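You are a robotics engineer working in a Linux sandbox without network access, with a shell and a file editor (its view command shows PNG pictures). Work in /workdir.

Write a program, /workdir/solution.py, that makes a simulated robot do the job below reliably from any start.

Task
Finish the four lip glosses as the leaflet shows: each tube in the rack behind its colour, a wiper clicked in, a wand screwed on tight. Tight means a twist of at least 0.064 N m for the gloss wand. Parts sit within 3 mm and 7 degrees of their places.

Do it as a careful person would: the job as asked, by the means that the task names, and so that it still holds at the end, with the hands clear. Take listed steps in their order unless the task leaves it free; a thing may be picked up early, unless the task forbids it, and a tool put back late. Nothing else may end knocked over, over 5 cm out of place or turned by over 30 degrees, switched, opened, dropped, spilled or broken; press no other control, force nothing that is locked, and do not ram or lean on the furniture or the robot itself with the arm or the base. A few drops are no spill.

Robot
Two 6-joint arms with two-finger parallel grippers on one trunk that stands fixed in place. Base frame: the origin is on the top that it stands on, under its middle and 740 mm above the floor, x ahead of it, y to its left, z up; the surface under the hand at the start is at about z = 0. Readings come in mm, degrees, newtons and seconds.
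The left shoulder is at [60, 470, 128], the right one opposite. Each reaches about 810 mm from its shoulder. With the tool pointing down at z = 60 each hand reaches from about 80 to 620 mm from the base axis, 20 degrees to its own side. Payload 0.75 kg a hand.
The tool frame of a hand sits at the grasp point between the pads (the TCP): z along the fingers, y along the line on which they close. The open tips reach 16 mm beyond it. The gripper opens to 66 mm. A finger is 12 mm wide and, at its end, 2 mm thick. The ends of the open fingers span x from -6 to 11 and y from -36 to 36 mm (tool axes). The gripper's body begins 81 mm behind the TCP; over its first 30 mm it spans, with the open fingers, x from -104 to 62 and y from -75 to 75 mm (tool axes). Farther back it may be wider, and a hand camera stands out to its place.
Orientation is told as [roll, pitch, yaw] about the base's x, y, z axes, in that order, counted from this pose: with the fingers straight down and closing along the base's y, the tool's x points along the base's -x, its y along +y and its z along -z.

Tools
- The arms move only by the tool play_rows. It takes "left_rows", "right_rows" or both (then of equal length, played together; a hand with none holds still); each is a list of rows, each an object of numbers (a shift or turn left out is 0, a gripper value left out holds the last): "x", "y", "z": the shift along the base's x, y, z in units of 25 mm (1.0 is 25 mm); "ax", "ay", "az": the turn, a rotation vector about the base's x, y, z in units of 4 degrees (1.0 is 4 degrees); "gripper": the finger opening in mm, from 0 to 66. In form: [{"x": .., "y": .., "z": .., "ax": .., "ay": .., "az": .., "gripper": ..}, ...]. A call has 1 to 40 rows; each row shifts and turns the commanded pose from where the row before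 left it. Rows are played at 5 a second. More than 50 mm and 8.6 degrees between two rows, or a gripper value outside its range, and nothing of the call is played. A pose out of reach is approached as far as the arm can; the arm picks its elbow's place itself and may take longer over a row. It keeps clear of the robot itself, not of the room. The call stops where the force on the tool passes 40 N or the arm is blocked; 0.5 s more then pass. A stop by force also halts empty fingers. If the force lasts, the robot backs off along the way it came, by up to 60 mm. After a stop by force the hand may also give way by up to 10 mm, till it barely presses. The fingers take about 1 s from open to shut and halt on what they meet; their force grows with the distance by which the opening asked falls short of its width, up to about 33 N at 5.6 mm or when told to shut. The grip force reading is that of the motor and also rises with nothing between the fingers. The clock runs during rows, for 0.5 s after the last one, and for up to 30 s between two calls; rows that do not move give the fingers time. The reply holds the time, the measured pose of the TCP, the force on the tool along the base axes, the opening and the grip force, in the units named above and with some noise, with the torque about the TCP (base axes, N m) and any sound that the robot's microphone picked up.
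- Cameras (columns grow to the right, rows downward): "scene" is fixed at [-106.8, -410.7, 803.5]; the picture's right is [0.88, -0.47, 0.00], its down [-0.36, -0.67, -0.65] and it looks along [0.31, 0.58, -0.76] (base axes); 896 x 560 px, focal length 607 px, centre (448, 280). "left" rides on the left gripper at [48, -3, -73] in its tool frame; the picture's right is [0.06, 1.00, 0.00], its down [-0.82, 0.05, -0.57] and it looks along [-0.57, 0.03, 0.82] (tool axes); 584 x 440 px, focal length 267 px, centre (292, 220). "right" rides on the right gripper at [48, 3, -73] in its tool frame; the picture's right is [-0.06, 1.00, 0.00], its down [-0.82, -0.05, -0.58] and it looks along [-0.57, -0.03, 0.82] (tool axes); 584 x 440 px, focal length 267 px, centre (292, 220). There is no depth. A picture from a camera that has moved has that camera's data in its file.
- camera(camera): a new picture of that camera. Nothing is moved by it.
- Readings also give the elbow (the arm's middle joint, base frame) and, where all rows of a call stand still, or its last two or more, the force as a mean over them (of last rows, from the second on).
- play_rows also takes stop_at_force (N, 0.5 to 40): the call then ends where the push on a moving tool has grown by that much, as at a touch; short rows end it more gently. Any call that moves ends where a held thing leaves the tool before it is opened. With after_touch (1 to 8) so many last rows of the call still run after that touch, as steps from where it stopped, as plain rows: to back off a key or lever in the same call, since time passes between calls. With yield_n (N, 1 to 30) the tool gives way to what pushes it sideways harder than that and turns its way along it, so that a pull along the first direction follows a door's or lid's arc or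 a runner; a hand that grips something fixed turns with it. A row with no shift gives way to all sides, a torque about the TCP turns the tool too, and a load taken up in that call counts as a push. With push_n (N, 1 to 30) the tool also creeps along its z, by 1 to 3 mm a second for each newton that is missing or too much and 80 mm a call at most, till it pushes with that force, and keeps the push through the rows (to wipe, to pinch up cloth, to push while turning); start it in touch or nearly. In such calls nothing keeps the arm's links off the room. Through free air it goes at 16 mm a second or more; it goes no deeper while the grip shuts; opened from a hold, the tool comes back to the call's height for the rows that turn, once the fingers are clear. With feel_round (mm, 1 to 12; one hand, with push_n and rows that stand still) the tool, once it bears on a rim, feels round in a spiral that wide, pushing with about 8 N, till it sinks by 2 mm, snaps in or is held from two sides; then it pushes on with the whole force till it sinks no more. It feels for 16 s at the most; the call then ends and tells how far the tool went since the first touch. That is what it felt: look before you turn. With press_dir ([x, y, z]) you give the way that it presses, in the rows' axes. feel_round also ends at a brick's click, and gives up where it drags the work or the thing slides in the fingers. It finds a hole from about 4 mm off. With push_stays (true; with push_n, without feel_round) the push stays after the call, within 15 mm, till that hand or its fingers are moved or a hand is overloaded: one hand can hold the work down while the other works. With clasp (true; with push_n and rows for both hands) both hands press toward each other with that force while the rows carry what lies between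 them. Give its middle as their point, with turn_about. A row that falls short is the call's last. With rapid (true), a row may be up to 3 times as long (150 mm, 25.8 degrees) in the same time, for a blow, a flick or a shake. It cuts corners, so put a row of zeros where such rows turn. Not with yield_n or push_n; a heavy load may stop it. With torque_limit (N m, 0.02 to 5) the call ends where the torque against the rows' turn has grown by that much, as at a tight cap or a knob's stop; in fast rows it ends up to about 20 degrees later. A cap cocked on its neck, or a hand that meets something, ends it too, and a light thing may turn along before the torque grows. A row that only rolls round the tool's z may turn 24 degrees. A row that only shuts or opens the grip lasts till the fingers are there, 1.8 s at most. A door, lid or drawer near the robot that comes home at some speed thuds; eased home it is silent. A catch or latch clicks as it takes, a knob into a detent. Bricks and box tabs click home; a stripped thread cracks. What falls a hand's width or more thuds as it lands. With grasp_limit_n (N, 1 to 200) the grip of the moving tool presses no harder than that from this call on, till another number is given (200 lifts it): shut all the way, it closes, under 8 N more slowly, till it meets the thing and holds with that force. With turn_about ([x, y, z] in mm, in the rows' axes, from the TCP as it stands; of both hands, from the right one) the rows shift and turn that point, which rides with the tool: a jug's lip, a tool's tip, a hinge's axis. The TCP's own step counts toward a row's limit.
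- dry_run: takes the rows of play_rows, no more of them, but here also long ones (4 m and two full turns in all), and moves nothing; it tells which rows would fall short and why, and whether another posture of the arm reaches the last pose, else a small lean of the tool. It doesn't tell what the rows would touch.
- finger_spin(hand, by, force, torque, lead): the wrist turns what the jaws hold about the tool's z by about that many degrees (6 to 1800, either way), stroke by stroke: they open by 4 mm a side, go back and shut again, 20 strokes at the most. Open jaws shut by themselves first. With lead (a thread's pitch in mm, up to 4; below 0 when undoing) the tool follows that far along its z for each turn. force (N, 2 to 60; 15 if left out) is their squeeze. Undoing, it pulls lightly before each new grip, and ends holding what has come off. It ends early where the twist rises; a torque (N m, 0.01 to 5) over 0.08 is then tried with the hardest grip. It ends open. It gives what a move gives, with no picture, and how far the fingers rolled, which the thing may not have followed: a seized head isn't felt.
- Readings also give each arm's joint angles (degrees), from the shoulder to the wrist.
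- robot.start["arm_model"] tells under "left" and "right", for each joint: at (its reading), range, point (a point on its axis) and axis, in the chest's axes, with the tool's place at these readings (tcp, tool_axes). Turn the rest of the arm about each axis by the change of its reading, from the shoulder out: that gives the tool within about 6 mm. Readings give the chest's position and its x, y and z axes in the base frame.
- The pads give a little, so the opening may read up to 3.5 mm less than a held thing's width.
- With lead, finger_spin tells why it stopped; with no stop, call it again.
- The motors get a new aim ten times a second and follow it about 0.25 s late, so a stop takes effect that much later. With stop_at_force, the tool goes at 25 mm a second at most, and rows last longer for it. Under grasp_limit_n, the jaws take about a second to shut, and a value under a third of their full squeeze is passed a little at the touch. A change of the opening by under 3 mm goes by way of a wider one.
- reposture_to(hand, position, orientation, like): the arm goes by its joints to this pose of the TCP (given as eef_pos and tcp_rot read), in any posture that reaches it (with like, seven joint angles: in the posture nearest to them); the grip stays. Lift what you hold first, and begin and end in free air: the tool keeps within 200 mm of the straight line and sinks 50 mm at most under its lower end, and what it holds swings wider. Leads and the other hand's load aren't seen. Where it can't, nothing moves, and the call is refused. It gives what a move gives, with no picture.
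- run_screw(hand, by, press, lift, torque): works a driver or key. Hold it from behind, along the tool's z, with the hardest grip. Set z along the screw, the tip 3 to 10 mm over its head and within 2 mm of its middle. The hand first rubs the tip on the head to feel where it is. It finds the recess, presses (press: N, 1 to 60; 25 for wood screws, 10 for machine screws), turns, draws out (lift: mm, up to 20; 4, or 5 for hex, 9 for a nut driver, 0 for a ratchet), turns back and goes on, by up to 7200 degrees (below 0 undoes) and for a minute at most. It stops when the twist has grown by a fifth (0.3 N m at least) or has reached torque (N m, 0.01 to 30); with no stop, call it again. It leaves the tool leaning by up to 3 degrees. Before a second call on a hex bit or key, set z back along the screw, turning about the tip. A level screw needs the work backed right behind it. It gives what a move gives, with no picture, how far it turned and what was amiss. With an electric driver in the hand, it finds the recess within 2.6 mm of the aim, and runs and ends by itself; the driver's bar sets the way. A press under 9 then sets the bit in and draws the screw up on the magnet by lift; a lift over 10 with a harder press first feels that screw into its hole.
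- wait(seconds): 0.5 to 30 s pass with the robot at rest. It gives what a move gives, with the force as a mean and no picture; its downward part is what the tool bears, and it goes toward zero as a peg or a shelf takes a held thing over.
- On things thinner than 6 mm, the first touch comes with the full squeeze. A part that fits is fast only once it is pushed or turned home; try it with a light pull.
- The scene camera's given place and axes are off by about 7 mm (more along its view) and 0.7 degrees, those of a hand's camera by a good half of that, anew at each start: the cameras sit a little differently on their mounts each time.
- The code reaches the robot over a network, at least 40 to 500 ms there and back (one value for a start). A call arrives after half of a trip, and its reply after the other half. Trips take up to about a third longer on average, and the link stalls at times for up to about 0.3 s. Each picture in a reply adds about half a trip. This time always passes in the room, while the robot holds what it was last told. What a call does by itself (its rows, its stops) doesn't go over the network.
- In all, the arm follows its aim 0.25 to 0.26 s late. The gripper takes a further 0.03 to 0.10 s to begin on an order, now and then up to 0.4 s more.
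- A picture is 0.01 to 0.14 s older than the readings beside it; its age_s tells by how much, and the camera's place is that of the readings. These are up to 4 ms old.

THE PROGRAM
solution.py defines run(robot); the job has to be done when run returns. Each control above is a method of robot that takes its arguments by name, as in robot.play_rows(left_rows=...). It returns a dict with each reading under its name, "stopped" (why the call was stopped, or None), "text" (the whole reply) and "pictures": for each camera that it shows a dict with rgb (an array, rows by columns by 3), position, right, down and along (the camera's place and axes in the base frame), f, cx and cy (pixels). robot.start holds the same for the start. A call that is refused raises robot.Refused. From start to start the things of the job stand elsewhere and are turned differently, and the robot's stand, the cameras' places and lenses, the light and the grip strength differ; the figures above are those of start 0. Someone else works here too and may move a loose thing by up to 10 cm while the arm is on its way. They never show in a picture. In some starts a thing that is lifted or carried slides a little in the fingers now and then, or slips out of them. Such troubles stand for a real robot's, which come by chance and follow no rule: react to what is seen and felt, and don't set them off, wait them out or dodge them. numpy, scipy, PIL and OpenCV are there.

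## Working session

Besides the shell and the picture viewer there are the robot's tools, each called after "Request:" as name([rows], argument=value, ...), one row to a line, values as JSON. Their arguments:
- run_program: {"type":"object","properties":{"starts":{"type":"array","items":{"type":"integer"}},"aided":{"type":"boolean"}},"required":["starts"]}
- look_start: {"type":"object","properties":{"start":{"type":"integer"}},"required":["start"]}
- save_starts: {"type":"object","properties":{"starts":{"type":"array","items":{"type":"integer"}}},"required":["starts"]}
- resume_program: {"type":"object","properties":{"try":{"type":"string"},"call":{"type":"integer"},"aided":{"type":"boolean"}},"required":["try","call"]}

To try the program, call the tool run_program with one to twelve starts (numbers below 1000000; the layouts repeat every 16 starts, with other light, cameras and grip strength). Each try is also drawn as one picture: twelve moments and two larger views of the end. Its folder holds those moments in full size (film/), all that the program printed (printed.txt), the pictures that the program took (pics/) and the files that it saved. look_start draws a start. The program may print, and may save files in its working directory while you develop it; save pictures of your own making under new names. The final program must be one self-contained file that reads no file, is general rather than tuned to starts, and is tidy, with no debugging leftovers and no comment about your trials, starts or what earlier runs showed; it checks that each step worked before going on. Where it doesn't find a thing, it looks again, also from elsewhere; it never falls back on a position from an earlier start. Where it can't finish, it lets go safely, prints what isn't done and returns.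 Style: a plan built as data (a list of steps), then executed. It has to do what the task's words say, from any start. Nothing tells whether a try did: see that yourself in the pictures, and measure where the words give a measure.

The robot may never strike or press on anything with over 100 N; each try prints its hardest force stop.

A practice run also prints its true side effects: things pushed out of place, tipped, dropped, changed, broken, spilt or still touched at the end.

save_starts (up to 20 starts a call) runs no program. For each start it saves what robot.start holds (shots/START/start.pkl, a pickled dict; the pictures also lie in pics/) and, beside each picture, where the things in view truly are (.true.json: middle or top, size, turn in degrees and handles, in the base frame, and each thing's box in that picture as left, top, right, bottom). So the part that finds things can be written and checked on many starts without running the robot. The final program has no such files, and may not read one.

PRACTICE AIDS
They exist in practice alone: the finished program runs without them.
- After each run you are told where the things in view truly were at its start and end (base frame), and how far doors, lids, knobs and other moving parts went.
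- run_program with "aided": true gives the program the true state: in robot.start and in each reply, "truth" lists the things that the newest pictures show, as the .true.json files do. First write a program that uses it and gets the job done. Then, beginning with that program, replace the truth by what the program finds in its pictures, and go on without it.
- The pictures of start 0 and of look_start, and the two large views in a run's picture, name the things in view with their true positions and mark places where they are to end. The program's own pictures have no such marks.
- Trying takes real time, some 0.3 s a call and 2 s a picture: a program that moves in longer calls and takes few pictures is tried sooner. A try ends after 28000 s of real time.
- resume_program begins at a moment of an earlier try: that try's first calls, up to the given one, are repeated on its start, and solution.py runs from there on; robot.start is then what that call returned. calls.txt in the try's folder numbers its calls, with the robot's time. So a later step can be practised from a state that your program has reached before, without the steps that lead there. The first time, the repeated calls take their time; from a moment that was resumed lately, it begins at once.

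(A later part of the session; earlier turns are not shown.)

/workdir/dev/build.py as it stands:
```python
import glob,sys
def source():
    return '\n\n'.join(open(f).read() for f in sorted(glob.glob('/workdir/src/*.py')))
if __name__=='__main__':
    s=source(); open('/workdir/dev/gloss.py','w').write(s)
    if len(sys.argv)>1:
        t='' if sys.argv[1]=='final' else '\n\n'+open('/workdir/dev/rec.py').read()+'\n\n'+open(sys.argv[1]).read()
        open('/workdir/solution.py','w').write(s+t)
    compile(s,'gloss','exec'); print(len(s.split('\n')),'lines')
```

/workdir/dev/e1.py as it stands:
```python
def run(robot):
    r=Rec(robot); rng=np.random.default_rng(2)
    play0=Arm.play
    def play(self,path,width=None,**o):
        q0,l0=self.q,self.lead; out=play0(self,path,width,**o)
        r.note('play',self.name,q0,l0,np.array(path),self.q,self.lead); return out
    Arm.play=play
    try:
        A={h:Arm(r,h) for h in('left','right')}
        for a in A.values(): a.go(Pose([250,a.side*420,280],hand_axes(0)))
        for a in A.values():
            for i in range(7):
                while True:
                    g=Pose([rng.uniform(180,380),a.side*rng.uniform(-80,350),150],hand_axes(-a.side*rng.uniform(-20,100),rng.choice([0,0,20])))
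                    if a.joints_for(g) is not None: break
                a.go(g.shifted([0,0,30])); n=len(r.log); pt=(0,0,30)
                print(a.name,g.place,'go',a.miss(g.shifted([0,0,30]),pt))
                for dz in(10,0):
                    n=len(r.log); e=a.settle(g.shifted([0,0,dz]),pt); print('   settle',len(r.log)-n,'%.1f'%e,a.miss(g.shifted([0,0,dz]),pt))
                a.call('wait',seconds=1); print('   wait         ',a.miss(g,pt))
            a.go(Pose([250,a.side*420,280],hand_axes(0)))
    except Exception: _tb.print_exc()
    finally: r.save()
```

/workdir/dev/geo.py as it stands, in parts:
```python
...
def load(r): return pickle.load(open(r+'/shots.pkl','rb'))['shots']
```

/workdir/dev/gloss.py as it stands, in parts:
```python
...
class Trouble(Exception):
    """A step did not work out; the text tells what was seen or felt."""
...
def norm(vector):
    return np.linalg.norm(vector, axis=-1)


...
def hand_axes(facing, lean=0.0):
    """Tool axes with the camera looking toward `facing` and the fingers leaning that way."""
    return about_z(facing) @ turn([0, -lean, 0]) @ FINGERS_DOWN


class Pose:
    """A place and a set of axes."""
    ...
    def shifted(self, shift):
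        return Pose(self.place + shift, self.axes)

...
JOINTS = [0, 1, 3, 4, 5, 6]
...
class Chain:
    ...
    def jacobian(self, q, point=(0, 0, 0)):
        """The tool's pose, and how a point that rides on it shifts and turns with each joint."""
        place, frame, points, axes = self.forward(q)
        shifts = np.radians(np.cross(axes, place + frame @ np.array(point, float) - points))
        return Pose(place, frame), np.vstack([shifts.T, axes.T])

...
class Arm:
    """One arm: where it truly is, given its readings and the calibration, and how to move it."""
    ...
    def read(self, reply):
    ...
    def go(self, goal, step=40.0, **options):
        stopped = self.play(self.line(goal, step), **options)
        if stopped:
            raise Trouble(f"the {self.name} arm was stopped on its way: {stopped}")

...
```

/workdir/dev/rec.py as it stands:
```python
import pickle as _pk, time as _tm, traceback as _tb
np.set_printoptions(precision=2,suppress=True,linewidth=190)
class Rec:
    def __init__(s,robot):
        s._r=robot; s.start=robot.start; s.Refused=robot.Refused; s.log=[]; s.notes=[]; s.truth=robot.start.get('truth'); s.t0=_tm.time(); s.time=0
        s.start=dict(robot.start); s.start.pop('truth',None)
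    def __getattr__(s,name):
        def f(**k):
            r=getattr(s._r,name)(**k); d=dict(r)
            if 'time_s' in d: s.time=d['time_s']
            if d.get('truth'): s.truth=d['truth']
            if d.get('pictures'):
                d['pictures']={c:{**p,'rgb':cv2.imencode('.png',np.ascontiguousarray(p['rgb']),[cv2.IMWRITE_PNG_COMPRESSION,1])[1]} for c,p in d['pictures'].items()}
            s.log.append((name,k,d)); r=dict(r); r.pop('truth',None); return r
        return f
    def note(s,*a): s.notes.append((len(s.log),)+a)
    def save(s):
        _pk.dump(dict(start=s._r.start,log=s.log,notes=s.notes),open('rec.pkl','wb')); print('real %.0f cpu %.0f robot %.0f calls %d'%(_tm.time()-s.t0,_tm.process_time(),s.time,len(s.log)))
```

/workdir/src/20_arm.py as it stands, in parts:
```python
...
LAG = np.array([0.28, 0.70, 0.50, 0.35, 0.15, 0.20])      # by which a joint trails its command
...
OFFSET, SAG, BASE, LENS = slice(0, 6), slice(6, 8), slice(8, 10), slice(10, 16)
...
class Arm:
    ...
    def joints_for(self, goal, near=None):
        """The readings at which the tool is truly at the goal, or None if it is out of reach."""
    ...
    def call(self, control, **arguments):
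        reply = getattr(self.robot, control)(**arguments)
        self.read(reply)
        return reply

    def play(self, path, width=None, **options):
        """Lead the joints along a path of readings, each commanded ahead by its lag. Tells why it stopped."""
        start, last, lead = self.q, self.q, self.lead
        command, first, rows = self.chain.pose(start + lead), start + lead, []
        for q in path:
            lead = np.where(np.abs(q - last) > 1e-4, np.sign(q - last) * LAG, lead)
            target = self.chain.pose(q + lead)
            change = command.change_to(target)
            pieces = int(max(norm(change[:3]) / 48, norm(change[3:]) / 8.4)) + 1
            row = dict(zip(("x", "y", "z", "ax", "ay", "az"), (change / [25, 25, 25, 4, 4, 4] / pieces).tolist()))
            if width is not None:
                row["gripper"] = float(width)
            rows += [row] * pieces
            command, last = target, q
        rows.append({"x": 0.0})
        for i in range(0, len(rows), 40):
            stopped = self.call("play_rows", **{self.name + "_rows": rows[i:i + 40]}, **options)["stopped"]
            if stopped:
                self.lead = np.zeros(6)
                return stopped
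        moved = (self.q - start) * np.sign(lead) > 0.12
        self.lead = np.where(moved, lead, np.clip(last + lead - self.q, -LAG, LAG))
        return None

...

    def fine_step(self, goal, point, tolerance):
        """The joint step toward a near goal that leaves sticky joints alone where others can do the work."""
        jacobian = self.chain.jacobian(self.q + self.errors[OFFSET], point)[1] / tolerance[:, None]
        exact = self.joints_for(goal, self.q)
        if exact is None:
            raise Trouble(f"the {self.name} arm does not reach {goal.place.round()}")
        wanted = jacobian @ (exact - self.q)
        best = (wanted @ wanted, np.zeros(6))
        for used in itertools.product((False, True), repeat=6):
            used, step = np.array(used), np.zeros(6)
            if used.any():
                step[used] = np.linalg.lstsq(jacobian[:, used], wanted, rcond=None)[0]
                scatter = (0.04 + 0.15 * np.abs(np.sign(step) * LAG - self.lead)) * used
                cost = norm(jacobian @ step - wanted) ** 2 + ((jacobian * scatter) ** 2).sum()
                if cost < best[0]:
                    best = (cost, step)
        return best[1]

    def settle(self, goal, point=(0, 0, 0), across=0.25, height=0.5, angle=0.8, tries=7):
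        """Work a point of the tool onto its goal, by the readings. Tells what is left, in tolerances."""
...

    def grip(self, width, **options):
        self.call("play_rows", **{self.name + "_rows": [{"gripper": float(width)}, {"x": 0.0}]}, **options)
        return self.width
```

```bash
cd /workdir/dev; cat > t7.py <<'E'
from gloss import *
import pickle,sys,glob
D=pickle.load(open(sorted(glob.glob('../runs/*'))[-1]+'/rec.pkl','rb'))
N=[n for n in D['notes'] if n[1]=='step']
f=lambda v:' '.join('%4.1f'%x if abs(x)>.01 else '   .' for x in v)
last=None
for n in N:
    _,_,tag,rep=n
    cur={h:(np.array(rep[h+'_joint angles'])[JOINTS],np.array(rep[h+'_eef_pos'])) for h in('left','right')}
    if last and tag[0]!='+': print('%-8s'%tag,*['| '+f(cur[h][0]-last[h][0])+' :'+f(cur[h][1]-last[h][1]) for h in cur])
    if not last: last=cur
E
python t7.py
```

```text
tiny     |    .    .    .    . -0.1    . : 0.1    . -0.2 |    .    .  0.1    . -0.1    . :-0.1 -0.1 -0.1
tiny     |    .    .  0.1    . -0.1    . :   .  0.1 -0.3 |    . -0.1  0.1    . -0.1    . :-0.1 -0.2 -0.1
tiny     | -0.1 -0.1  0.1    . -0.1    . :   .  0.3 -0.3 |    . -0.1  0.1    . -0.1    . :-0.2 -0.3 -0.2
tiny     | -0.1 -0.1  0.1    . -0.1    . :   .  0.4 -0.4 |    . -0.1  0.2    . -0.1    . :-0.3 -0.4 -0.3
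tiny     | -0.1 -0.1  0.2    . -0.1    . :   .  0.5 -0.4 |    . -0.1  0.2    . -0.1    . :-0.3 -0.5 -0.3
tiny     | -0.1 -0.1  0.2    . -0.1    . :-0.1  0.6 -0.6 |    . -0.1  0.2    . -0.1    . :-0.3 -0.5 -0.3
tiny     | -0.1 -0.1  0.2    . -0.1    . :-0.1  0.7 -0.6 |    . -0.1  0.3    . -0.1    . :-0.3 -0.6 -0.3
tiny     | -0.1 -0.1  0.2    . -0.1    . :-0.1  0.8 -0.6 |    . -0.1  0.3    . -0.1    . :-0.4 -0.6 -0.4
z.3      | -0.1 -0.1  0.2    . -0.2    . : 0.1  0.8 -0.7 |    . -0.1  0.3    . -0.1    . :-0.4 -0.6 -0.4
z.3      | -0.1 -0.1  0.3    . -0.2    . :   .  0.9 -0.7 |    . -0.2  0.3  0.1 -0.1    . :-0.4 -0.8 -0.5
z.3      | -0.1 -0.2  0.3    . -0.4    . : 0.4  0.5 -0.8 | -0.1 -0.2  0.4  0.1 -0.1    . :-0.5 -0.9 -0.6
z.3      | -0.1 -0.2  0.3    . -0.4    . : 0.3  0.6 -1.0 | -0.1 -0.2  0.6  0.1 -0.4    . :-0.8 -0.8 -1.6
z.3      | -0.1 -0.2  0.4    . -0.4    . : 0.6  0.7 -1.1 | -0.1 -0.2  0.6  0.1 -0.5    . :-0.6 -0.6 -1.7
z.3      | -0.1 -0.2  0.5    . -0.4    . : 0.5  0.9 -1.3 | -0.1 -0.2  0.7  0.1 -0.5    . :-0.7 -0.8 -2.1
z.3      | -0.1 -0.2  0.5    . -0.5    . : 0.5  1.0 -1.6 | -0.1 -0.2  0.7  0.1 -0.6    . :-0.7 -1.2 -2.3
z.3      | -0.1 -0.2  0.6    . -0.5    . : 0.3  1.2 -1.8 | -0.1 -0.2  0.8  0.1 -0.6 -0.1 :-0.7 -1.3 -2.4
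z.3      | -0.1 -0.2  0.6    . -0.5 -0.1 : 0.3  1.3 -1.9 | -0.1 -0.3  0.8  0.1 -0.6 -0.1 :-0.8 -1.4 -2.5
z.3      | -0.1 -0.2  0.7    . -0.6 -0.1 : 0.2  1.1 -2.6 | -0.1 -0.3  0.8  0.1 -0.7 -0.1 :-0.6 -1.3 -2.6
-z20     | -0.2 -0.3  0.6    . -0.3 -0.1 :   .  1.9 -1.3 | -0.1 -0.4  1.0  0.1 -0.7 -0.1 :-1.0 -1.9 -2.9
-z20     | -0.1 -0.4  0.9    . -0.7 -0.1 :-0.4  1.7 -2.5 | -0.1 -0.4  1.2  0.1 -0.9 -0.1 :-0.9 -2.1 -3.1
-z20     | -0.2 -0.4  0.7    . -0.6 -0.1 :-0.1  1.7 -1.4 | -0.1 -0.5  0.7  0.1 -0.7 -0.1 :-0.3 -0.9 -0.6
-z20     | -0.2 -0.4  0.5    . -0.4 -0.1 : 0.1  1.5 -0.2 | -0.2 -0.5  0.5  0.1 -0.6 -0.2 : 0.4 -0.6  0.3
-z20     | -0.1 -0.5  0.6    . -0.5 -0.1 : 0.1  1.6 -0.7 | -0.3 -0.5  0.7  0.1 -0.7 -0.4 : 0.6 -1.8 -0.9
-z20/5   | -0.1 -0.5  0.6 -0.1 -0.7 -0.1 : 0.3  1.3 -0.4 | -0.4 -0.5  0.6  0.1 -0.5 -0.4 : 0.7 -1.8  0.2
-z20/5   | -0.1 -0.5  0.6 -0.1 -0.7 -0.1 : 0.2  1.1 -0.2 | -0.4 -0.5  0.7  0.1 -0.7 -0.4 : 0.8 -1.7 -0.3
-z20/5   | -0.1 -0.5  0.8 -0.1 -0.6 -0.1 :-0.3  1.9 -1.0 | -0.2 -0.5  0.4  0.1 -0.5 -0.3 : 0.8 -0.9  1.4
-z20/5   | -0.1 -0.6  0.8 -0.1 -0.7 -0.1 :   .  1.6 -0.6 | -0.2 -0.5  0.8  0.1 -0.6 -0.3 :-0.4 -2.0 -0.5
-z20/5   | -0.1 -0.6  0.7 -0.1 -0.6 -0.1 : 0.1  1.3 -0.3 | -0.2 -0.5  0.8  0.1 -0.6 -0.3 :-0.3 -2.0 -0.6
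-z20/20  | -0.1 -0.6  0.5 -0.1 -0.5 -0.1 : 0.1  1.2  1.2 | -0.3 -0.6  0.7  0.1 -0.6 -0.3 :   . -1.6  0.3
-z20/20  | -0.1 -0.6  0.7 -0.1 -0.5 -0.1 :-0.4  1.8  0.1 | -0.3 -0.6  0.6  0.1 -0.4 -0.3 :-0.3 -1.8  0.9
-z20/20  | -0.1 -0.7  0.5 -0.1 -0.5 -0.1 : 0.3  1.1  1.5 | -0.3 -0.6  0.7  0.1 -0.6 -0.3 :-0.2 -1.8  0.1
-z20/20  | -0.1 -0.7  0.3 -0.1 -0.4 -0.1 : 0.3  1.1  2.0 | -0.3 -0.6  0.9  0.1 -0.6 -0.3 :-0.6 -2.6 -1.0
x.3      | -0.1 -0.7  0.4 -0.1 -0.4 -0.1 : 0.2  1.2  1.8 | -0.3 -0.6  1.0  0.1 -0.6 -0.3 :-0.7 -2.6 -1.1
x.3      | -0.1 -0.7  0.4 -0.1 -0.4 -0.1 : 0.2  1.3  1.6 | -0.3 -0.6  1.0  0.1 -0.6 -0.3 :-0.7 -2.7 -1.2
x.3      | -0.1 -0.6  0.4 -0.1 -0.5 -0.1 : 0.2  1.1  1.6 | -0.3 -0.6  1.0  0.1 -0.6 -0.3 :-0.7 -2.8 -1.3
x.3      | -0.1 -0.6  0.5 -0.1 -0.5 -0.1 : 0.3  1.1  1.4 | -0.3 -0.6  1.0  0.1 -0.6 -0.3 :-0.7 -2.8 -1.4
x.3      | -0.1 -0.6  0.5 -0.1 -0.6 -0.1 : 0.3  1.1  1.2 | -0.3 -0.6  1.0  0.1 -0.6 -0.3 :-0.7 -2.9 -1.4
x.3      | -0.1 -0.6  0.5 -0.1 -0.6 -0.1 : 0.3  1.1  0.9 | -0.3 -0.6  1.0  0.1 -0.6 -0.3 :-0.7 -2.9 -1.5
x.3      | -0.2 -0.6  0.6 -0.1 -0.6 -0.1 : 0.5  1.1  0.4 | -0.3 -0.6  1.0  0.1 -0.6 -0.3 :-0.6 -2.9 -1.5
x.3      | -0.2 -0.5  0.6 -0.1 -0.6 -0.1 : 0.5  1.2  0.2 | -0.3 -0.6  1.0  0.1 -0.6 -0.3 :-0.5 -2.9 -1.5
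x.3      | -0.2 -0.5  0.6 -0.1 -0.6 -0.1 : 0.5  1.2  0.1 | -0.3 -0.6  1.0  0.1 -0.6 -0.3 :-0.6 -2.9 -1.5
x.3      | -0.2 -0.5  0.6 -0.1 -0.6 -0.1 : 0.6  1.3  0.1 | -0.3 -0.6  1.0  0.1 -0.7 -0.3 :-0.5 -2.9 -1.5
ay.1     | -0.2 -0.5  0.6 -0.1 -0.6 -0.2 : 0.7  1.3    . | -0.4 -0.6  1.0  0.1 -0.7 -0.3 :-0.4 -2.9 -1.5
ay.1     | -0.5 -0.3  0.6  0.3 -0.4 -0.6 : 0.6  1.9 -1.2 | -0.4 -0.6  1.0  0.1 -0.7 -0.3 :-0.4 -2.9 -1.5
ay.1     | -0.5 -0.3  0.6  0.3 -0.4 -0.6 : 0.7  1.9 -1.2 | -0.5 -0.6  1.0  0.3 -0.7 -0.5 :-0.2 -2.9 -1.5
ay.1     | -0.5 -0.3  0.5  0.3 -0.4 -0.6 : 0.7  1.9 -1.2 | -0.5 -0.5  1.0  0.3 -0.7 -0.5 :-0.1 -2.9 -1.5
ay.1     | -0.6 -0.3  0.5  0.3 -0.3 -0.7 : 0.7  2.4 -1.2 | -0.5 -0.5  1.0  0.3 -0.7 -0.5 : 0.2 -3.0 -1.4
ay.1     | -0.6 -0.3  0.5  0.3 -0.3 -0.7 : 1.0  2.6 -1.2 | -0.7 -0.3  0.9  0.6 -0.4 -0.7 :-0.4 -3.5 -2.9
ay.1     | -0.6 -0.3  0.5  0.3 -0.3 -0.7 : 1.0  2.6 -1.2 | -0.7 -0.3  0.9  0.6 -0.4 -0.7 :-0.2 -3.4 -2.8
ay.1     | -0.8 -0.1  0.5  0.7  0.2 -0.9 :-0.3  3.5 -1.9 | -0.7 -0.3  0.9  0.6 -0.4 -0.8 :-0.1 -3.4 -2.7
ay.1     | -0.8    .  0.5  0.7  0.2 -0.9 :-0.1  3.4 -2.1 | -0.9 -0.3  0.8  0.8 -0.4 -0.9 : 0.1 -3.4 -2.6
ay.1     | -0.8    .  0.4  0.7  0.3 -0.9 :   .  3.3 -2.1 | -0.9 -0.3  0.8  0.8 -0.4 -0.9 : 0.1 -3.4 -2.6
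```

```bash
cd /workdir/dev; cat > t8.py <<'E'
from gloss import *
import pickle,sys,glob
np.set_printoptions(precision=3,suppress=True,linewidth=200)
D=pickle.load(open('../runs/007_start3/rec.pkl','rb'))
class R: start=D['start']
N=[n for n in D['notes'] if n[1]=='step']
im=np.full((6*150,1600,3),255,'u1')
for k,h in enumerate(('left','right')):
    a=Arm(R,h); L=[];T=[];Qs=[];C=[]
    for _,_,d,Q,rep in N:
        a.read(rep); Jm=a.chain.jacobian(a.q)[1]
        F=np.array(rep[h+'_contact_force']); M=np.array(rep[h+'_ft_torque'])
        T.append(np.degrees(Jm[:3].T@F)/1000+Jm[3:].T@M); L.append(Q[h]-a.q); Qs.append(a.q); C.append(Q[h])
    L=np.array(L);T=np.array(T);Qs=np.array(Qs);C=np.array(C)
    for j in range(6):
        p=np.polyfit(L[:,j],T[:,j],1); print(h,j,'slope Nm/deg',p,'res deg',np.std(np.polyval(p,L[:,j])-T[:,j])/abs(p[0]),'range Nm',T[:,j].min().round(2),T[:,j].max().round(2))
        y0=150*j+75
        for v,col,s in((L[:,j]-L[:,j].mean(),(0,0,255),60),((T[:,j]-T[:,j].mean())/p[0],(255,0,0),60),(Qs[:,j]-np.median(Qs[:,j]),(0,160,0),20),(C[:,j]-np.median(C[:,j]),(0,0,0),20)):
            cv2.polylines(im,[np.c_[800*k+5*np.arange(len(v)),y0-s*v].astype('i4')],False,col,1)
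cv2.imwrite('/tmp/s.png',im[:,:,::-1])
print({k:v for k,v in N[3][-1].items() if 'left' in k})
E
python t8.py
```

```text
left 0 slope Nm/deg [-0.717  0.201] res deg 0.27187117212693895 range Nm -0.6 0.56
left 1 slope Nm/deg [-0.625  0.568] res deg 0.6520904297800465 range Nm -0.88 1.38
left 2 slope Nm/deg [-2.701 -1.781] res deg 0.3915071298836199 range Nm -2.84 2.54
left 3 slope Nm/deg [-0.088  0.055] res deg 1.7503478369721694 range Nm -0.27 0.43
left 4 slope Nm/deg [-1.088 -0.117] res deg 0.6216070435729353 range Nm -1.72 1.11
left 5 slope Nm/deg [-0.179  0.063] res deg 0.2342283123971021 range Nm -0.11 0.13
right 0 slope Nm/deg [-0.457  0.155] res deg 0.40170984208713684 range Nm -0.68 0.43
right 1 slope Nm/deg [-0.505  0.445] res deg 0.7543500723024561 range Nm -0.88 1.06
right 2 slope Nm/deg [-4.081 -2.354] res deg 0.22259410907097826 range Nm -2.85 2.54
right 3 slope Nm/deg [-0.212 -0.029] res deg 0.599928795189103 range Nm -0.34 0.33
right 4 slope Nm/deg [-1.923 -0.392] res deg 0.2993996148465487 range Nm -1.57 1.06
right 5 slope Nm/deg [-0.123  0.051] res deg 0.4224725820822871 range Nm -0.12 0.13
{'left_eef_pos': [280.5, 202.2, 202.1], 'left_tcp_rot': [-0.3, 0.1, -29.9], 'left_contact_force': [3.5, -5.0, 1.5], 'left_mean force': [3.31, -5.26, 1.31], 'left_ft_torque': [0.05, 0.04, 0.11], 'left_width': 66.0, 'left_finger_force': 0.0, 'left_joint angles': [50.3, -2.2, 0.0, 97.6, 0.3, 84.6, 20.4], 'left_elbow': [89.3, 434.7, 430.8], "left joints allow a turn about the tool's z of": [190.0, -150.0]}
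```

View /tmp/s.png

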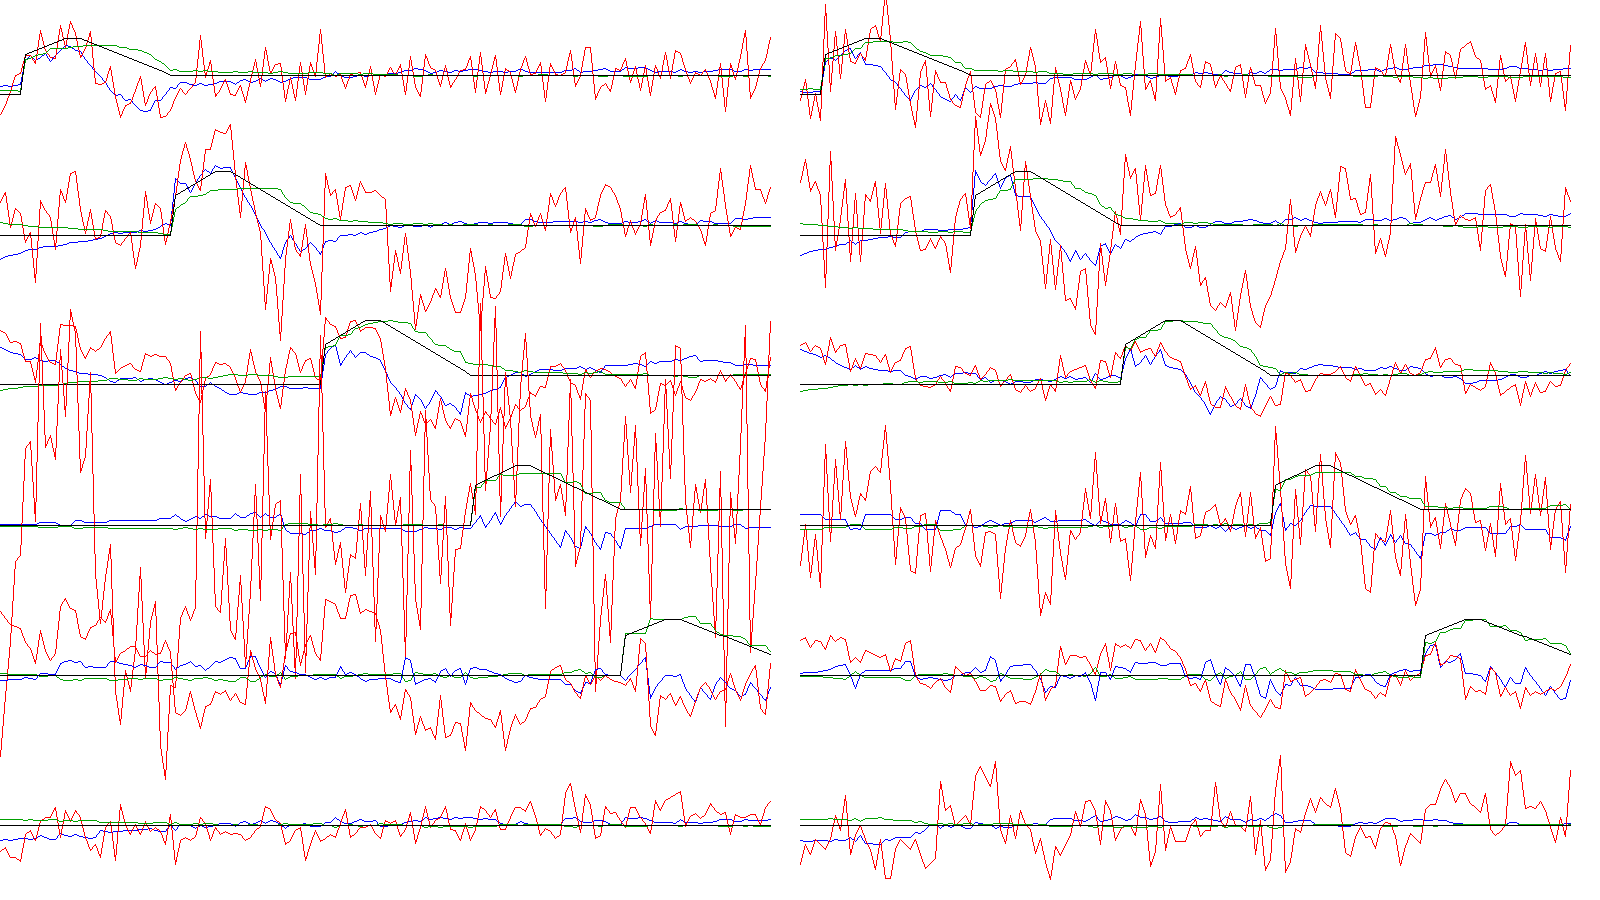

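```bash
cd /workdir/dev; cat > e3.py <<'E'
def run(robot):
    r=Rec(robot)
    try:
        A={h:Arm(r,h) for h in('left','right')}
        for a in A.values(): a.go(Pose([330,a.side*470,200],hand_axes(0)))
        def step(tag,k,v,w):
            rep=r.play_rows(left_rows=[{k:v}],right_rows=[{k:w}]); r.note('step',tag,rep)
        for k,u,pre,s in(('az',4,3,.06),('y',25,8,.2),('z',25,-12,-.25),('ay',4,3,.06)):
            step('pre',k,pre/u,pre/u)
            for i in range(22): step(k,k,s/u,2*s/u)
    except Exception: _tb.print_exc()
    finally: r.save()
E
python build.py e3.py
```

```text
322 lines
```

Request:
run_program(starts=[15], aided=true)

```text
start 15: the program ran to its end; ended at 82 s after 94 calls; force stops 0; side effects: none; picture: runs/009_start15/film.png
truly, at the start (base frame, mm): filling rack middle [209.0, -68.0, 14.0], turned -3.0 degrees; pink gloss tube middle [340.0, 275.0, 35.0], turned -93.0 degrees; orange gloss tube middle [346.0, 383.0, 35.0], turned -93.0 degrees; red gloss tube middle [338.0, 221.0, 35.0], turned -93.0 degrees; purple gloss tube middle [343.0, 329.0, 35.0], turned -93.0 degrees; white wiper middle [246.0, 388.0, 21.0], turned 87.0 degrees; gloss wand middle [279.0, -190.0, 52.0], turned 93.0 degrees; white wiper middle [243.0, 334.0, 21.0], turned 87.0 degrees; gloss wand middle [283.0, -244.0, 52.0], turned 93.0 degrees; white wiper middle [240.0, 280.0, 21.0], turned 87.0 degrees; gloss wand middle [286.0, -298.0, 52.0], turned 93.0 degrees; white wiper middle [238.0, 226.0, 21.0], turned 87.0 degrees; gloss wand middle [289.0, -352.0, 52.0], turned 93.0 degrees; wand tray middle [304.0, -270.0, 28.0], turned -87.0 degrees; tube tray middle [297.0, 304.0, 11.0], turned -93.0 degrees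; gloss leaflet middle [564.0, -46.0, 133.0], turned -93.0 degrees
truly, at the end (base frame, mm): filling rack middle [209.0, -68.0, 14.0], turned -3.0 degrees; pink gloss tube middle [340.0, 275.0, 35.0], turned -93.0 degrees; orange gloss tube middle [346.0, 383.0, 35.0], turned -93.0 degrees; red gloss tube middle [338.0, 221.0, 35.0], turned -93.0 degrees; purple gloss tube middle [343.0, 329.0, 35.0], turned -93.0 degrees; white wiper middle [246.0, 388.0, 21.0], turned 87.0 degrees; gloss wand middle [279.0, -190.0, 52.0], turned 93.0 degrees; white wiper middle [243.0, 334.0, 21.0], turned 87.0 degrees; gloss wand middle [283.0, -244.0, 52.0], turned 93.0 degrees; white wiper middle [240.0, 280.0, 21.0], turned 87.0 degrees; gloss wand middle [286.0, -298.0, 52.0], turned 93.0 degrees; white wiper middle [238.0, 226.0, 21.0], turned 87.0 degrees; gloss wand middle [289.0, -352.0, 52.0], turned 93.0 degrees; wand tray middle [304.0, -270.0, 28.0], turned -87.0 degrees; tube tray middle [297.0, 304.0, 11.0], turned -93.0 degrees
real 96 cpu 1 robot 82 calls 94
```

```bash
cd /workdir/dev; sed -i 's/    if not last: last=cur/    last=cur/' t7.py; python t7.py
```

```text
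az       |    .    .  0.1  0.3    .    . :   . -1.1  0.2 |    . -0.1    .    . -0.1    . : 0.1    . -0.1
az       |    .    .    .    .    .    . :-0.1    .    . |    .    .    .    .  0.4 -0.5 :-1.7 -0.2 -0.1
az       |    .    .    .    .    .    . :   .    . -0.1 | -0.1    .    .    .  0.1 -0.2 : 0.1 -0.4  0.1
az       |    .    .    .    .    .    . :   .    .    . |    .    .    .    . -0.1    . :   . -0.1    .
az       |    . -0.1    .    .    .    . :   .    .    . |    .    .    .    .    .    . : 0.1    .    .
az       |    .    .    .    .    .    . :   .    .    . |    .    .    .    .    .    . :   . -0.2    .
az       |    .    .    .    .    .  0.2 :   .    .  0.1 |    .    .    .    . -0.4 -0.3 : 1.6  0.1    .
az       |    .    .    . -0.2 -0.1  0.4 :   .  0.7 -0.1 |    .    .    .    .    .    . :   .    . -0.1
az       |    .    .    .    .    .    . :   . -0.1    . |    .    .    .    .    . -0.1 :   .    . -0.1
az       |    .    .    .    .    .    . :-0.1    . -0.1 |    .    .    .    .  0.2 -0.3 :-0.8  0.2  0.1
az       |    .    .    .    .    .    . :   .    .    . |    .    .    .    .    .    . :-0.1    .    .
az       |    .    .    .    .    .  0.2 : 0.3    .  0.1 |    .    .    .    .    .    . :   . -0.1  0.1
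az       |    .    .    .    .    .  0.1 :   .    .    . |    .    .    .    .  0.1    . :   .    .    .
az       |    .    .    .    .    .  0.1 :-0.1    .    . |    .    .    .    .    .    . :-0.1    .    .
az       |    .    .    .    . -0.2    . : 0.4  0.3 -0.3 | -0.1    .    .  0.2    . -0.6 :   .  0.6    .
az       |    .    .    .    .  0.3  0.3 :-1.0    .  0.3 |    .    .    .    .    .    . :-0.1    . -0.1
az       |    .    .    .    .    .    . :   . -0.1    . |    .    .    . -0.2    . -0.3 :   . -0.9    .
az       |    .    .    .    .    .    . :   .    .  0.1 |    .    .    .    .    .    . :-0.1    .    .
az       |    .    .    .    .    .    . :   .  0.1    . |    .    .  0.1    .    .    . :   .    .    .
az       |    .    .    .    .    .    . :   .    .    . |    .    .    .    .    .    . :   . -0.1    .
az       |    .    .    .    .    .    . :   .    .    . |    .    .    .  0.2    . -0.6 :-0.1  0.6 -0.1
az       |    .    .    .    .    .    . :   .    .    . | -0.1    .    .    .    . -0.1 :   .    .    .
pre      | -1.4    .    .    .    . -1.3 : 0.1  6.5 -0.3 |  1.0    .    .    .    .  1.0 :-0.3  4.3 -0.2
y        |    .    .    .    . -0.1    . : 0.1    .    . |    .    .    .    .    .  0.1 :-0.1    .    .
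y        |    .    .    .    .    .    . :-0.1  0.1 -0.1 |  0.4    .    .    .    .  0.3 : 0.1  1.9    .
y        | -0.1    .    .    .    . -0.2 :   .  0.4  0.3 |    . -0.1    .    .    .    . :-0.1    .    .
y        | -0.1    .    .    .    .    . :   .    .    . |    .    .    .    .    .    . :   .    . -0.1
y        | -0.1    .    .    .    . -0.1 :   .  0.6 -0.3 |    .    .    .    .    .    . :-0.1  0.1    .
y        |    .    .    .    .    .    . :   .    .    . |  0.2    .    .    .    .  0.2 :   .  0.8  0.1
y        |    .    .    .    .    .    . : 0.1  0.1    . |  0.2    .    .    .    .  0.2 :   .  0.9    .
y        |    .    .    .    .    .    . :   .    .    . |    .    .  0.1    . -0.1    . :   .  0.1    .
y        |    .    .    .    .    .    . :   .    .    . |  0.1    .    .    .    .  0.1 :   .  0.2    .
y        |    .    .    .    .    .    . :-0.2  0.1    . |    .    .    .    .    .  0.1 :   .  0.2    .
y        | -0.2    .    .    .    . -0.2 : 0.1  0.9  0.1 |  0.3    .    .    .    .  0.2 :-0.1  1.2 -0.1
y        |    .    .    .    .    .    . :   .  0.1    . |    .    .    .    .    .    . :   .    .    .
y        | -0.1    .    .    .  0.2 -0.1 :-1.0  0.7  0.2 |    .    .    .    .    .    . :   .  0.1    .
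y        |    .    .    .    .  0.1    . :   .    .    . |    .    .    .    .  0.1  0.1 :-0.2  0.2  0.1
y        | -0.1    .    .    . -0.1 -0.2 :   .  0.5    . |    .    . -0.1    .    .    . :   .  0.1    .
y        | -0.1    .    .    .    .    . : 0.2 -0.3    . |  0.1    .    .    .    .    . : 0.1  0.6  0.2
y        | -0.1    .    .    .  0.1 -0.1 :-0.1  0.4    . |    .    .    .    .    .  0.1 :   .  0.1    .
y        |    .    .    .    .    .    . :   .  0.1  0.1 |  0.2    .    .    .    .  0.2 :   .  0.9    .
y        |    .    .    .    .    .    . :   .    .  0.1 |  0.2    .    .    .    .  0.1 :   .  0.7    .
y        |    .    .    .    .    .    . : 0.3  0.5 -0.2 |    .    .    .    . -0.2  0.1 : 0.5  0.1  0.1
y        |    .    .    .    .    .    . :   .    .    . |  0.2    .    .    .    .  0.2 :-0.1  0.9 -0.2
y        | -0.1    .    .    . -0.2 -0.1 : 0.4  0.3 -0.2 |  0.1    .    .    .    .    . :-0.1  0.3    .
pre      |    .    .  1.6    . -2.0    . : 0.3 -0.1 -8.1 |    .    .  1.7    . -2.2  0.1 : 0.7  0.2 -9.0
z        |    .    .  0.1    . -0.2    . : 0.3 -0.1 -0.8 |    .  0.1  0.2    . -0.2    . : 0.1    . -1.1
z        |    .    .  0.2    . -0.2    . : 0.2  0.1 -0.3 |    .    .    .    .    .    . : 0.2    . -0.2
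z        |    .    .  0.1    .    .    . :-0.7    . -1.0 |    .    .  0.1    .    .    . :   .    . -0.1
z        |    .    .    .    . -0.1    . : 0.1  0.1 -0.2 |    .    .    .    . -0.3    . : 0.4  0.1 -0.5
z        |    .    .    .    .    .    . :   .    . -0.1 |  0.1    .  0.3    . -0.1    . :-0.6  0.1 -1.6
z        |    .    .  0.1    .    .    . :   .    . -0.1 |    .  0.1    .    .    .    . :-0.1    . -0.2
z        |    .    .    .    .    .    . :-0.1    . -0.1 |    .    .  0.1    . -0.1    . : 0.3  0.1 -0.1
z        |    .    .    .    .    .    . :-0.1    . -0.2 |    .    .  0.1    .    .    . :-0.5    . -0.4
z        |    .    .    .    .    .    . :   .    . -0.1 |    .    .    .    . -0.2    . : 0.3  0.1 -0.2
z        |    .    .    .    .    .    . :-0.1    . -0.1 |    .    .    .    .    .    . :   .    . -0.2
z        |    .    .    .    .    .    . :   .  0.1 -0.1 |    .    .  0.1    .    .    . :   . -0.1 -0.2
z        |    .    .  0.1    . -0.2    . : 0.3    . -0.1 |    .    .    .    . -0.2    . : 0.6  0.1 -0.7
z        |    .    .    .    .    .    . :-0.1    . -0.1 |    .    .  0.3    . -0.1    . :-0.8  0.2 -1.5
z        |    .    .    .    .    .    . : 0.2    .    . |    .    .    .    . -0.1  0.1 :   .  0.1 -0.2
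z        |    .    .    .    . -0.1    . :   .    . -0.1 |  0.1    .  0.3    . -0.2    . :-0.5    . -1.4
z        |    .    .  0.1    .    .    . :-0.1    . -0.1 |    .    .  0.1    . -0.1    . : 0.1    . -0.5
z        |    .  0.1    .    . -0.2    . : 0.5    . -0.5 |    .    .    .  0.1 -0.2    . : 0.3  0.1 -0.1
z        |    .    .  0.1    .    .    . :-0.1    . -0.1 |    .  0.1    .    .    .    . :   . -0.1 -0.2
z        | -0.1    .    .    .    .    . :-0.1    . -0.2 |    .    .  0.1    . -0.2    . : 0.8    . -0.5
z        |    .    .    .    .    .    . :-0.1    . -0.1 |    .    .    .    .    .    . :   .    . -0.2
z        |  0.1    .    .    .    .    . :   .  0.1 -0.3 |    .    .  0.2    . -0.2    . :-0.3    . -0.3
z        |    .    .    .    .    .    . :   .    . -0.1 |    .  0.1    .    . -0.1    . : 0.4  0.1 -0.7
pre      |    .  1.8 -0.7 -0.1  2.3  0.2 :-2.8  0.1 -4.4 |    .  1.8 -1.0 -0.2  2.9    . :-4.1 -0.5 -3.2
ay       |    .  0.1 -0.1    .  0.1    . : 0.1  0.1  0.2 |    .    . -0.1    .  0.1    . :   .    .  0.1
ay       |    .    . -0.1    .    .    . : 0.2    .  0.1 |    .  0.1    .    .    .    . : 0.1    .  0.1
ay       |    .  0.1 -0.1    .  0.3    . :-0.6    .    . |    .  0.3 -0.2    .  0.1    . : 0.4  0.1 -0.6
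ay       |    .    .    .    .  0.1    . :   .    .  0.2 |    .    .    .    .  0.1    . : 0.2  0.1  0.2
ay       |    .    .    .    .    .    . : 0.1 -0.1  0.2 |    .    .    .    .    .    . : 0.1    .  0.1
ay       |    .    . -0.1    .    .    . : 0.1    .  0.1 |  0.1  0.3 -0.4    .  0.3  0.1 : 0.8    .  0.5
ay       |    .    .    .    .    .    . : 0.1    .    . |    .    .    .    .    .    . : 0.1    .  0.1
ay       |    .    .    .    .    .    . : 0.1    .  0.1 |    .  0.1    .    .  0.2    . :-0.2    . -0.4
ay       |    .  0.1    .    .  0.2    . :-0.7    .  0.1 |    .    . -0.1    .    .    . : 0.1    .  0.1
ay       |    .    .    .    .    .    . :   .    .    . |    .    .    .    .  0.1    . :-0.2    .  0.3
ay       |    .    .    .    .    .    . : 0.1  0.1  0.1 |    .  0.1 -0.3    .  0.4    . :-0.5    .  0.5
ay       |    .    . -0.1    .    .    . :   .    . -0.1 |    .    .    .    .    .    . :   .    .    .
ay       |    .    .    .    .    .    . : 0.1    .    . |    .  0.2    .    .    .    . : 0.5  0.1 -0.6
ay       |    .  0.2    .    .    .    . : 0.3 -0.1 -0.5 |    .    .    .    .    .    . :   .    .    .
ay       |    .  0.1 -0.2    .  0.4    . :-0.4  0.1    . |    .  0.1    .    .  0.1    . :-0.1    .  0.1
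ay       |    .  0.2    .    .    .    . : 0.5 -0.2 -0.8 |    .    .    .    .  0.2    . :-0.8  0.1  0.1
ay       |    .    .    .    .    .    . : 0.2    .    . |    .    . -0.1    .    .    . : 0.1    .    .
ay       |    .    .    .    .    .    . : 0.1    .  0.1 |    .  0.3    .    .  0.1    . : 0.4 -0.1 -1.2
ay       |    .    . -0.1    .    .    . : 0.1    .  0.1 |    .    .    .    .  0.1    . :-0.2    .  0.2
ay       | -0.1    .    .    .    .    . : 0.1    .    . |    .  0.2 -0.3    .  0.4    . :-0.3    .  0.3
ay       |    .  0.1    .    .    .    . :   .  0.1  0.1 |    .    .    .  0.2    .    . : 0.1  0.5  0.2
ay       |    .  0.1 -0.1    .  0.3    . :-0.4    . -0.1 |    .    .    .    .  0.2    . :-0.5 -0.1 -0.1
```

```bash
cd /workdir/src; python - <<'E'
s=open('20_arm.py').read()
a=s.index("    def fine_step("); b=s.index("    def grip(")
s=s[:a]+'''    def settle(self, goal, point=(0, 0, 0), across=0.5, height=0.7, angle=1.2, tries=8, **options):
        """Work a point of the tool onto its goal, by the readings. Tells what is left, in tolerances."""
        tolerance = np.array([across, height, angle])

        def left():
            miss = self.miss(goal, point)
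            return (np.array([norm(miss[:2]), abs(miss[2]), norm(miss[3:])]) / tolerance).max()

        for _ in range(tries):
            if left() < 1:
                break
            exact = self.joints_for(goal, self.q)
            if exact is None:
                raise Trouble(f"the {self.name} arm does not reach {goal.place.round()}")
            step, miss = exact - self.q, self.miss(goal, point)
            if norm(miss[:3]) < 2.5 and norm(miss[3:]) < angle:
                step = self.trim(miss, point, np.repeat(tolerance, [2, 1, 3]))
            count = int(max(norm(miss[:3]) / 6, np.abs(step).max() / 4)) + 1
            stopped = self.play(self.q + np.linspace(0, 1, count + 1)[1:, None] * step, **options)
            if stopped:
                raise Trouble(f"the {self.name} arm was stopped while settling: {stopped}")
        return left()

    def trim(self, miss, point, tolerance):
        """The joint step for a last small miss: few joints, and none turned back without need."""
        jacobian = self.chain.jacobian(self.q + self.errors[OFFSET], point)[1] / tolerance[:, None]
        wanted, best = miss / tolerance, (np.inf, None)
        for used in list(itertools.product((False, True), repeat=6))[1:]:
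            used, step = np.array(used), np.zeros(6)
            step[used] = np.linalg.lstsq(jacobian[:, used], wanted, rcond=None)[0]
            scatter = (0.03 + 0.06 * np.abs(np.sign(step) * LAG - self.lead)) * used
            cost = norm(jacobian @ step - wanted) ** 2 + ((jacobian * scatter) ** 2).sum()
            if cost < best[0]:
                best = (cost, step)
        return best[1]

'''+s[b:]
s=s.replace("""            lead = np.where(np.abs(q - last) > 1e-4, np.sign(q - last) * LAG, lead)
""","""            lead = np.where(np.abs(q - last) > 0.02, np.sign(q - last) * LAG, np.clip(lead, -0.6 * LAG, 0.6 * LAG))
""")
s=s.replace("""        moved = (self.q - start) * np.sign(lead) > 0.12
""","""        moved = ((self.q - start) * np.sign(lead) > 0.3) & (np.abs(lead) == LAG)
""")
open('20_arm.py','w').write(s)
E
cd ../dev; sed -i 's/for i in range(7):/for i in range(6):/; s/for dz in(10,0)/for dz in(12,3)/' e1.py; python - <<'E'
s=open('/workdir/dev/e1.py').read()
s=s.replace("a.call('wait',seconds=1); print('   wait         ',a.miss(g,pt))","g=g.shifted([0,0,-3]); a.play(np.linspace(a.q,a.joints_for(g,a.q),5)[1:]); print('   push         ',a.miss(g,pt))")
open('/workdir/dev/e1.py','w').write(s)
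E
python build.py e1.py
```

```text
325 lines
```

Request:
run_program(starts=[3], aided=true)

```text
start 3: the program ran to its end; ended at 303 s after 206 calls; force stops 0; side effects: none; picture: runs/010_start3/film.png
truly, at the start (base frame, mm): filling rack middle [297.0, 11.0, 14.0], turned 56.0 degrees; pink gloss tube middle [329.0, 247.0, 35.0], turned -94.0 degrees; orange gloss tube middle [337.0, 355.0, 35.0], turned -94.0 degrees; red gloss tube middle [325.0, 193.0, 35.0], turned -94.0 degrees; purple gloss tube middle [333.0, 301.0, 35.0], turned -94.0 degrees; gloss wand middle [275.0, -164.0, 52.0], turned 90.0 degrees; white wiper middle [233.0, 309.0, 21.0], turned 86.0 degrees; gloss wand middle [275.0, -218.0, 52.0], turned 90.0 degrees; white wiper middle [229.0, 255.0, 21.0], turned 86.0 degrees; gloss wand middle [275.0, -272.0, 52.0], turned 90.0 degrees; white wiper middle [225.0, 201.0, 21.0], turned 86.0 degrees; gloss wand middle [322.0, -381.0, 12.0], turned 92.0 degrees; wand tray middle [295.0, -245.0, 28.0], turned -90.0 degrees; tube tray middle [286.0, 277.0, 11.0], turned -94.0 degrees; gloss leaflet middle [559.0, 17.0, 133.0], turned -90.0 degrees
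truly, at the end (base frame, mm): filling rack middle [297.0, 11.0, 14.0], turned 56.0 degrees; pink gloss tube middle [329.0, 247.0, 35.0], turned -94.0 degrees; orange gloss tube middle [337.0, 355.0, 35.0], turned -94.0 degrees; red gloss tube middle [325.0, 193.0, 35.0], turned -94.0 degrees; purple gloss tube middle [333.0, 301.0, 35.0], turned -94.0 degrees; gloss wand middle [275.0, -164.0, 52.0], turned 90.0 degrees; gloss wand middle [275.0, -218.0, 52.0], turned 90.0 degrees; white wiper middle [229.0, 255.0, 21.0], turned 86.0 degrees; gloss wand middle [275.0, -272.0, 52.0], turned 90.0 degrees; white wiper middle [225.0, 201.0, 21.0], turned 86.0 degrees; gloss wand middle [322.0, -381.0, 12.0], turned 92.0 degrees; wand tray middle [295.0, -245.0, 28.0], turned -90.0 degrees; tube tray middle [286.0, 277.0, 11.0], turned -94.0 degrees
8 -0.41  0.05]
   settle 5 0.4 [ 0.02 -0.03 -0.2  -0.22 -0.39 -0.05]
   push          [-1.54  0.39 -1.8   0.01  0.3  -0.15]
left [191.03  38.24 150.  ] go [ 2.58  0.74  4.49 -0.76 -1.05 -0.5 ]
   settle 8 4.0 [-1.9  -0.61 -0.2   0.67  0.64 -0.09]
   settle 8 6.5 [-0.25 -3.24 -0.   -0.91  0.15  0.11]
   push          [ 2.43  1.65  4.8   0.22 -0.57 -0.09]
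left [210.01 106.03 150.  ] go [-2.75 -1.52 -6.2   0.29  0.51 -0.12]
   settle 7 0.6 [-0.18 -0.25 -0.2   0.24 -0.21 -0.02]
   settle 8 4.1 [ 1.88  0.87 -0.7   0.64 -0.32 -0.01]
   push          [-0.97 -1.35  3.1  -0.55  0.15  0.09]
left [264.56 192.27 150.  ] go [ 2.09  0.96 -4.87  0.79 -1.12 -0.11]
   settle 8 4.4 [ 0.82  1.02 -3.05  0.31  0.06 -0.03]
   settle 8 1.9 [-0.91  0.3  -0.19  1.07  0.64 -0.27]
   push          [-0.28 -0.69  2.99 -0.51 -0.04  0.24]
left [258.32   0.52 150.  ] go [-1.77  0.91  4.62 -2.15  1.19 -0.31]
   settle 8 4.2 [-1.92  0.92 -1.95  0.46  0.14  0.42]
   settle 8 1.0 [ 0.46 -0.19  0.3   0.35 -0.14 -0.48]
   push          [-0.84 -0.85  2.2  -0.35  0.14  0.05]
right [ 282.21 -303.22  150.  ] go [-1.87  1.    1.82 -0.33 -1.77 -0.28]
   settle 8 4.5 [ 1.08 -1.43  3.13 -0.03 -0.78  0.1 ]
   settle 8 4.9 [ 0.21 -1.49  3.41 -0.18 -0.93  0.33]
   push          [-1.34  1.21 -4.08 -0.14  0.92 -0.02]
right [ 364.84 -122.49  150.  ] go [-4.37  1.3   9.1   0.94 -0.36 -0.35]
   settle 8 7.0 [ 0.47  3.49  2.2   0.54 -0.05 -0.05]
   settle 6 0.9 [-0.32 -0.34  0.6   0.09 -0.27 -0.05]
   push          [-0.19  1.35  0.2   0.27 -0.14  0.05]
right [201.44  35.05 150.  ] go [-2.22 -0.71  2.07  2.    1.45 -0.15]
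   settle 8 2.1 [ 0.03 -0.06 -1.5   0.18  0.21  0.03]
   settle 3 0.8 [ 0.41 -0.1  -0.5  -0.28 -0.32  0.03]
   push          [-1.51  0.29  0.3  -0.11  0.09  0.03]
right [ 315.96 -285.17  150.  ] go [ 3.47 -0.63 -9.77 -0.81 -1.82 -0.68]
   settle 8 4.3 [-0.26 -0.56 -2.99 -0.12  0.74 -0.26]
   settle 8 5.7 [ 1.63 -2.31 -3.47 -0.96  0.17  0.29]
   push          [-1.13  1.42  4.17  0.89 -0.46 -0.53]
right [ 261.31 -142.13  150.  ] go [-2.77  1.52 -1.1   0.47  0.91 -0.09]
   settle 8 2.5 [-0.52 -1.16 -0.4  -0.62 -0.14 -0.29]
   settle 8 2.4 [-0.53  1.06  0.2   0.94 -0.11 -0.19]
   push          [ 0.56 -0.03 -2.8  -0.2  -0.09  0.11]
right [ 267.64 -303.66  150.  ] go [ 3.4  -2.07 -3.88 -0.97  0.37 -0.26]
   settle 8 7.4 [-0.78  0.14 -5.19  0.04  0.9  -0.18]
   settle 8 5.6 [-1.08  2.04 -3.89  0.04  0.9  -0.18]
   push          [ 0.54 -1.86  3.09  0.07 -0.75 -0.26]
real 298 cpu 5 robot 303 calls 206
```

```bash
cd /workdir; cat $(ls -d runs/* | tail -1)/printed.txt | head -30
```

```text
left [232.32  48.35 150.  ] go [-2.01 -0.18  9.59 -0.83 -0.9   0.09]
   settle 8 4.2 [-2.1  -0.16  0.5  -0.4   0.43  0.39]
   settle 5 0.7 [ 0.01  0.2  -0.5   0.47  0.21 -0.21]
   push          [ 0.73 -0.13  1.8   0.04 -0.2   0.19]
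left [300.02 233.28 150.  ] go [-0.78  0.33 -5.81 -1.06  0.95  0.24]
   settle 8 6.9 [ 3.44  0.33 -2.7   0.28 -0.41  0.05]
   settle 5 0.4 [ 0.02 -0.03 -0.2  -0.22 -0.39 -0.05]
   push          [-1.54  0.39 -1.8   0.01  0.3  -0.15]
left [191.03  38.24 150.  ] go [ 2.58  0.74  4.49 -0.76 -1.05 -0.5 ]
   settle 8 4.0 [-1.9  -0.61 -0.2   0.67  0.64 -0.09]
   settle 8 6.5 [-0.25 -3.24 -0.   -0.91  0.15  0.11]
   push          [ 2.43  1.65  4.8   0.22 -0.57 -0.09]
left [210.01 106.03 150.  ] go [-2.75 -1.52 -6.2   0.29  0.51 -0.12]
   settle 7 0.6 [-0.18 -0.25 -0.2   0.24 -0.21 -0.02]
   settle 8 4.1 [ 1.88  0.87 -0.7   0.64 -0.32 -0.01]
   push          [-0.97 -1.35  3.1  -0.55  0.15  0.09]
left [264.56 192.27 150.  ] go [ 2.09  0.96 -4.87  0.79 -1.12 -0.11]
   settle 8 4.4 [ 0.82  1.02 -3.05  0.31  0.06 -0.03]
   settle 8 1.9 [-0.91  0.3  -0.19  1.07  0.64 -0.27]
   push          [-0.28 -0.69  2.99 -0.51 -0.04  0.24]
left [258.32   0.52 150.  ] go [-1.77  0.91  4.62 -2.15  1.19 -0.31]
   settle 8 4.2 [-1.92  0.92 -1.95  0.46  0.14  0.42]
   settle 8 1.0 [ 0.46 -0.19  0.3   0.35 -0.14 -0.48]
   push          [-0.84 -0.85  2.2  -0.35  0.14  0.05]
right [ 282.21 -303.22  150.  ] go [-1.87  1.    1.82 -0.33 -1.77 -0.28]
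   settle 8 4.5 [ 1.08 -1.43  3.13 -0.03 -0.78  0.1 ]
   settle 8 4.9 [ 0.21 -1.49  3.41 -0.18 -0.93  0.33]
   push          [-1.34  1.21 -4.08 -0.14  0.92 -0.02]
right [ 364.84 -122.49  150.  ] go [-4.37  1.3   9.1   0.94 -0.36 -0.35]
   settle 8 7.0 [ 0.47  3.49  2.2   0.54 -0.05 -0.05]
```

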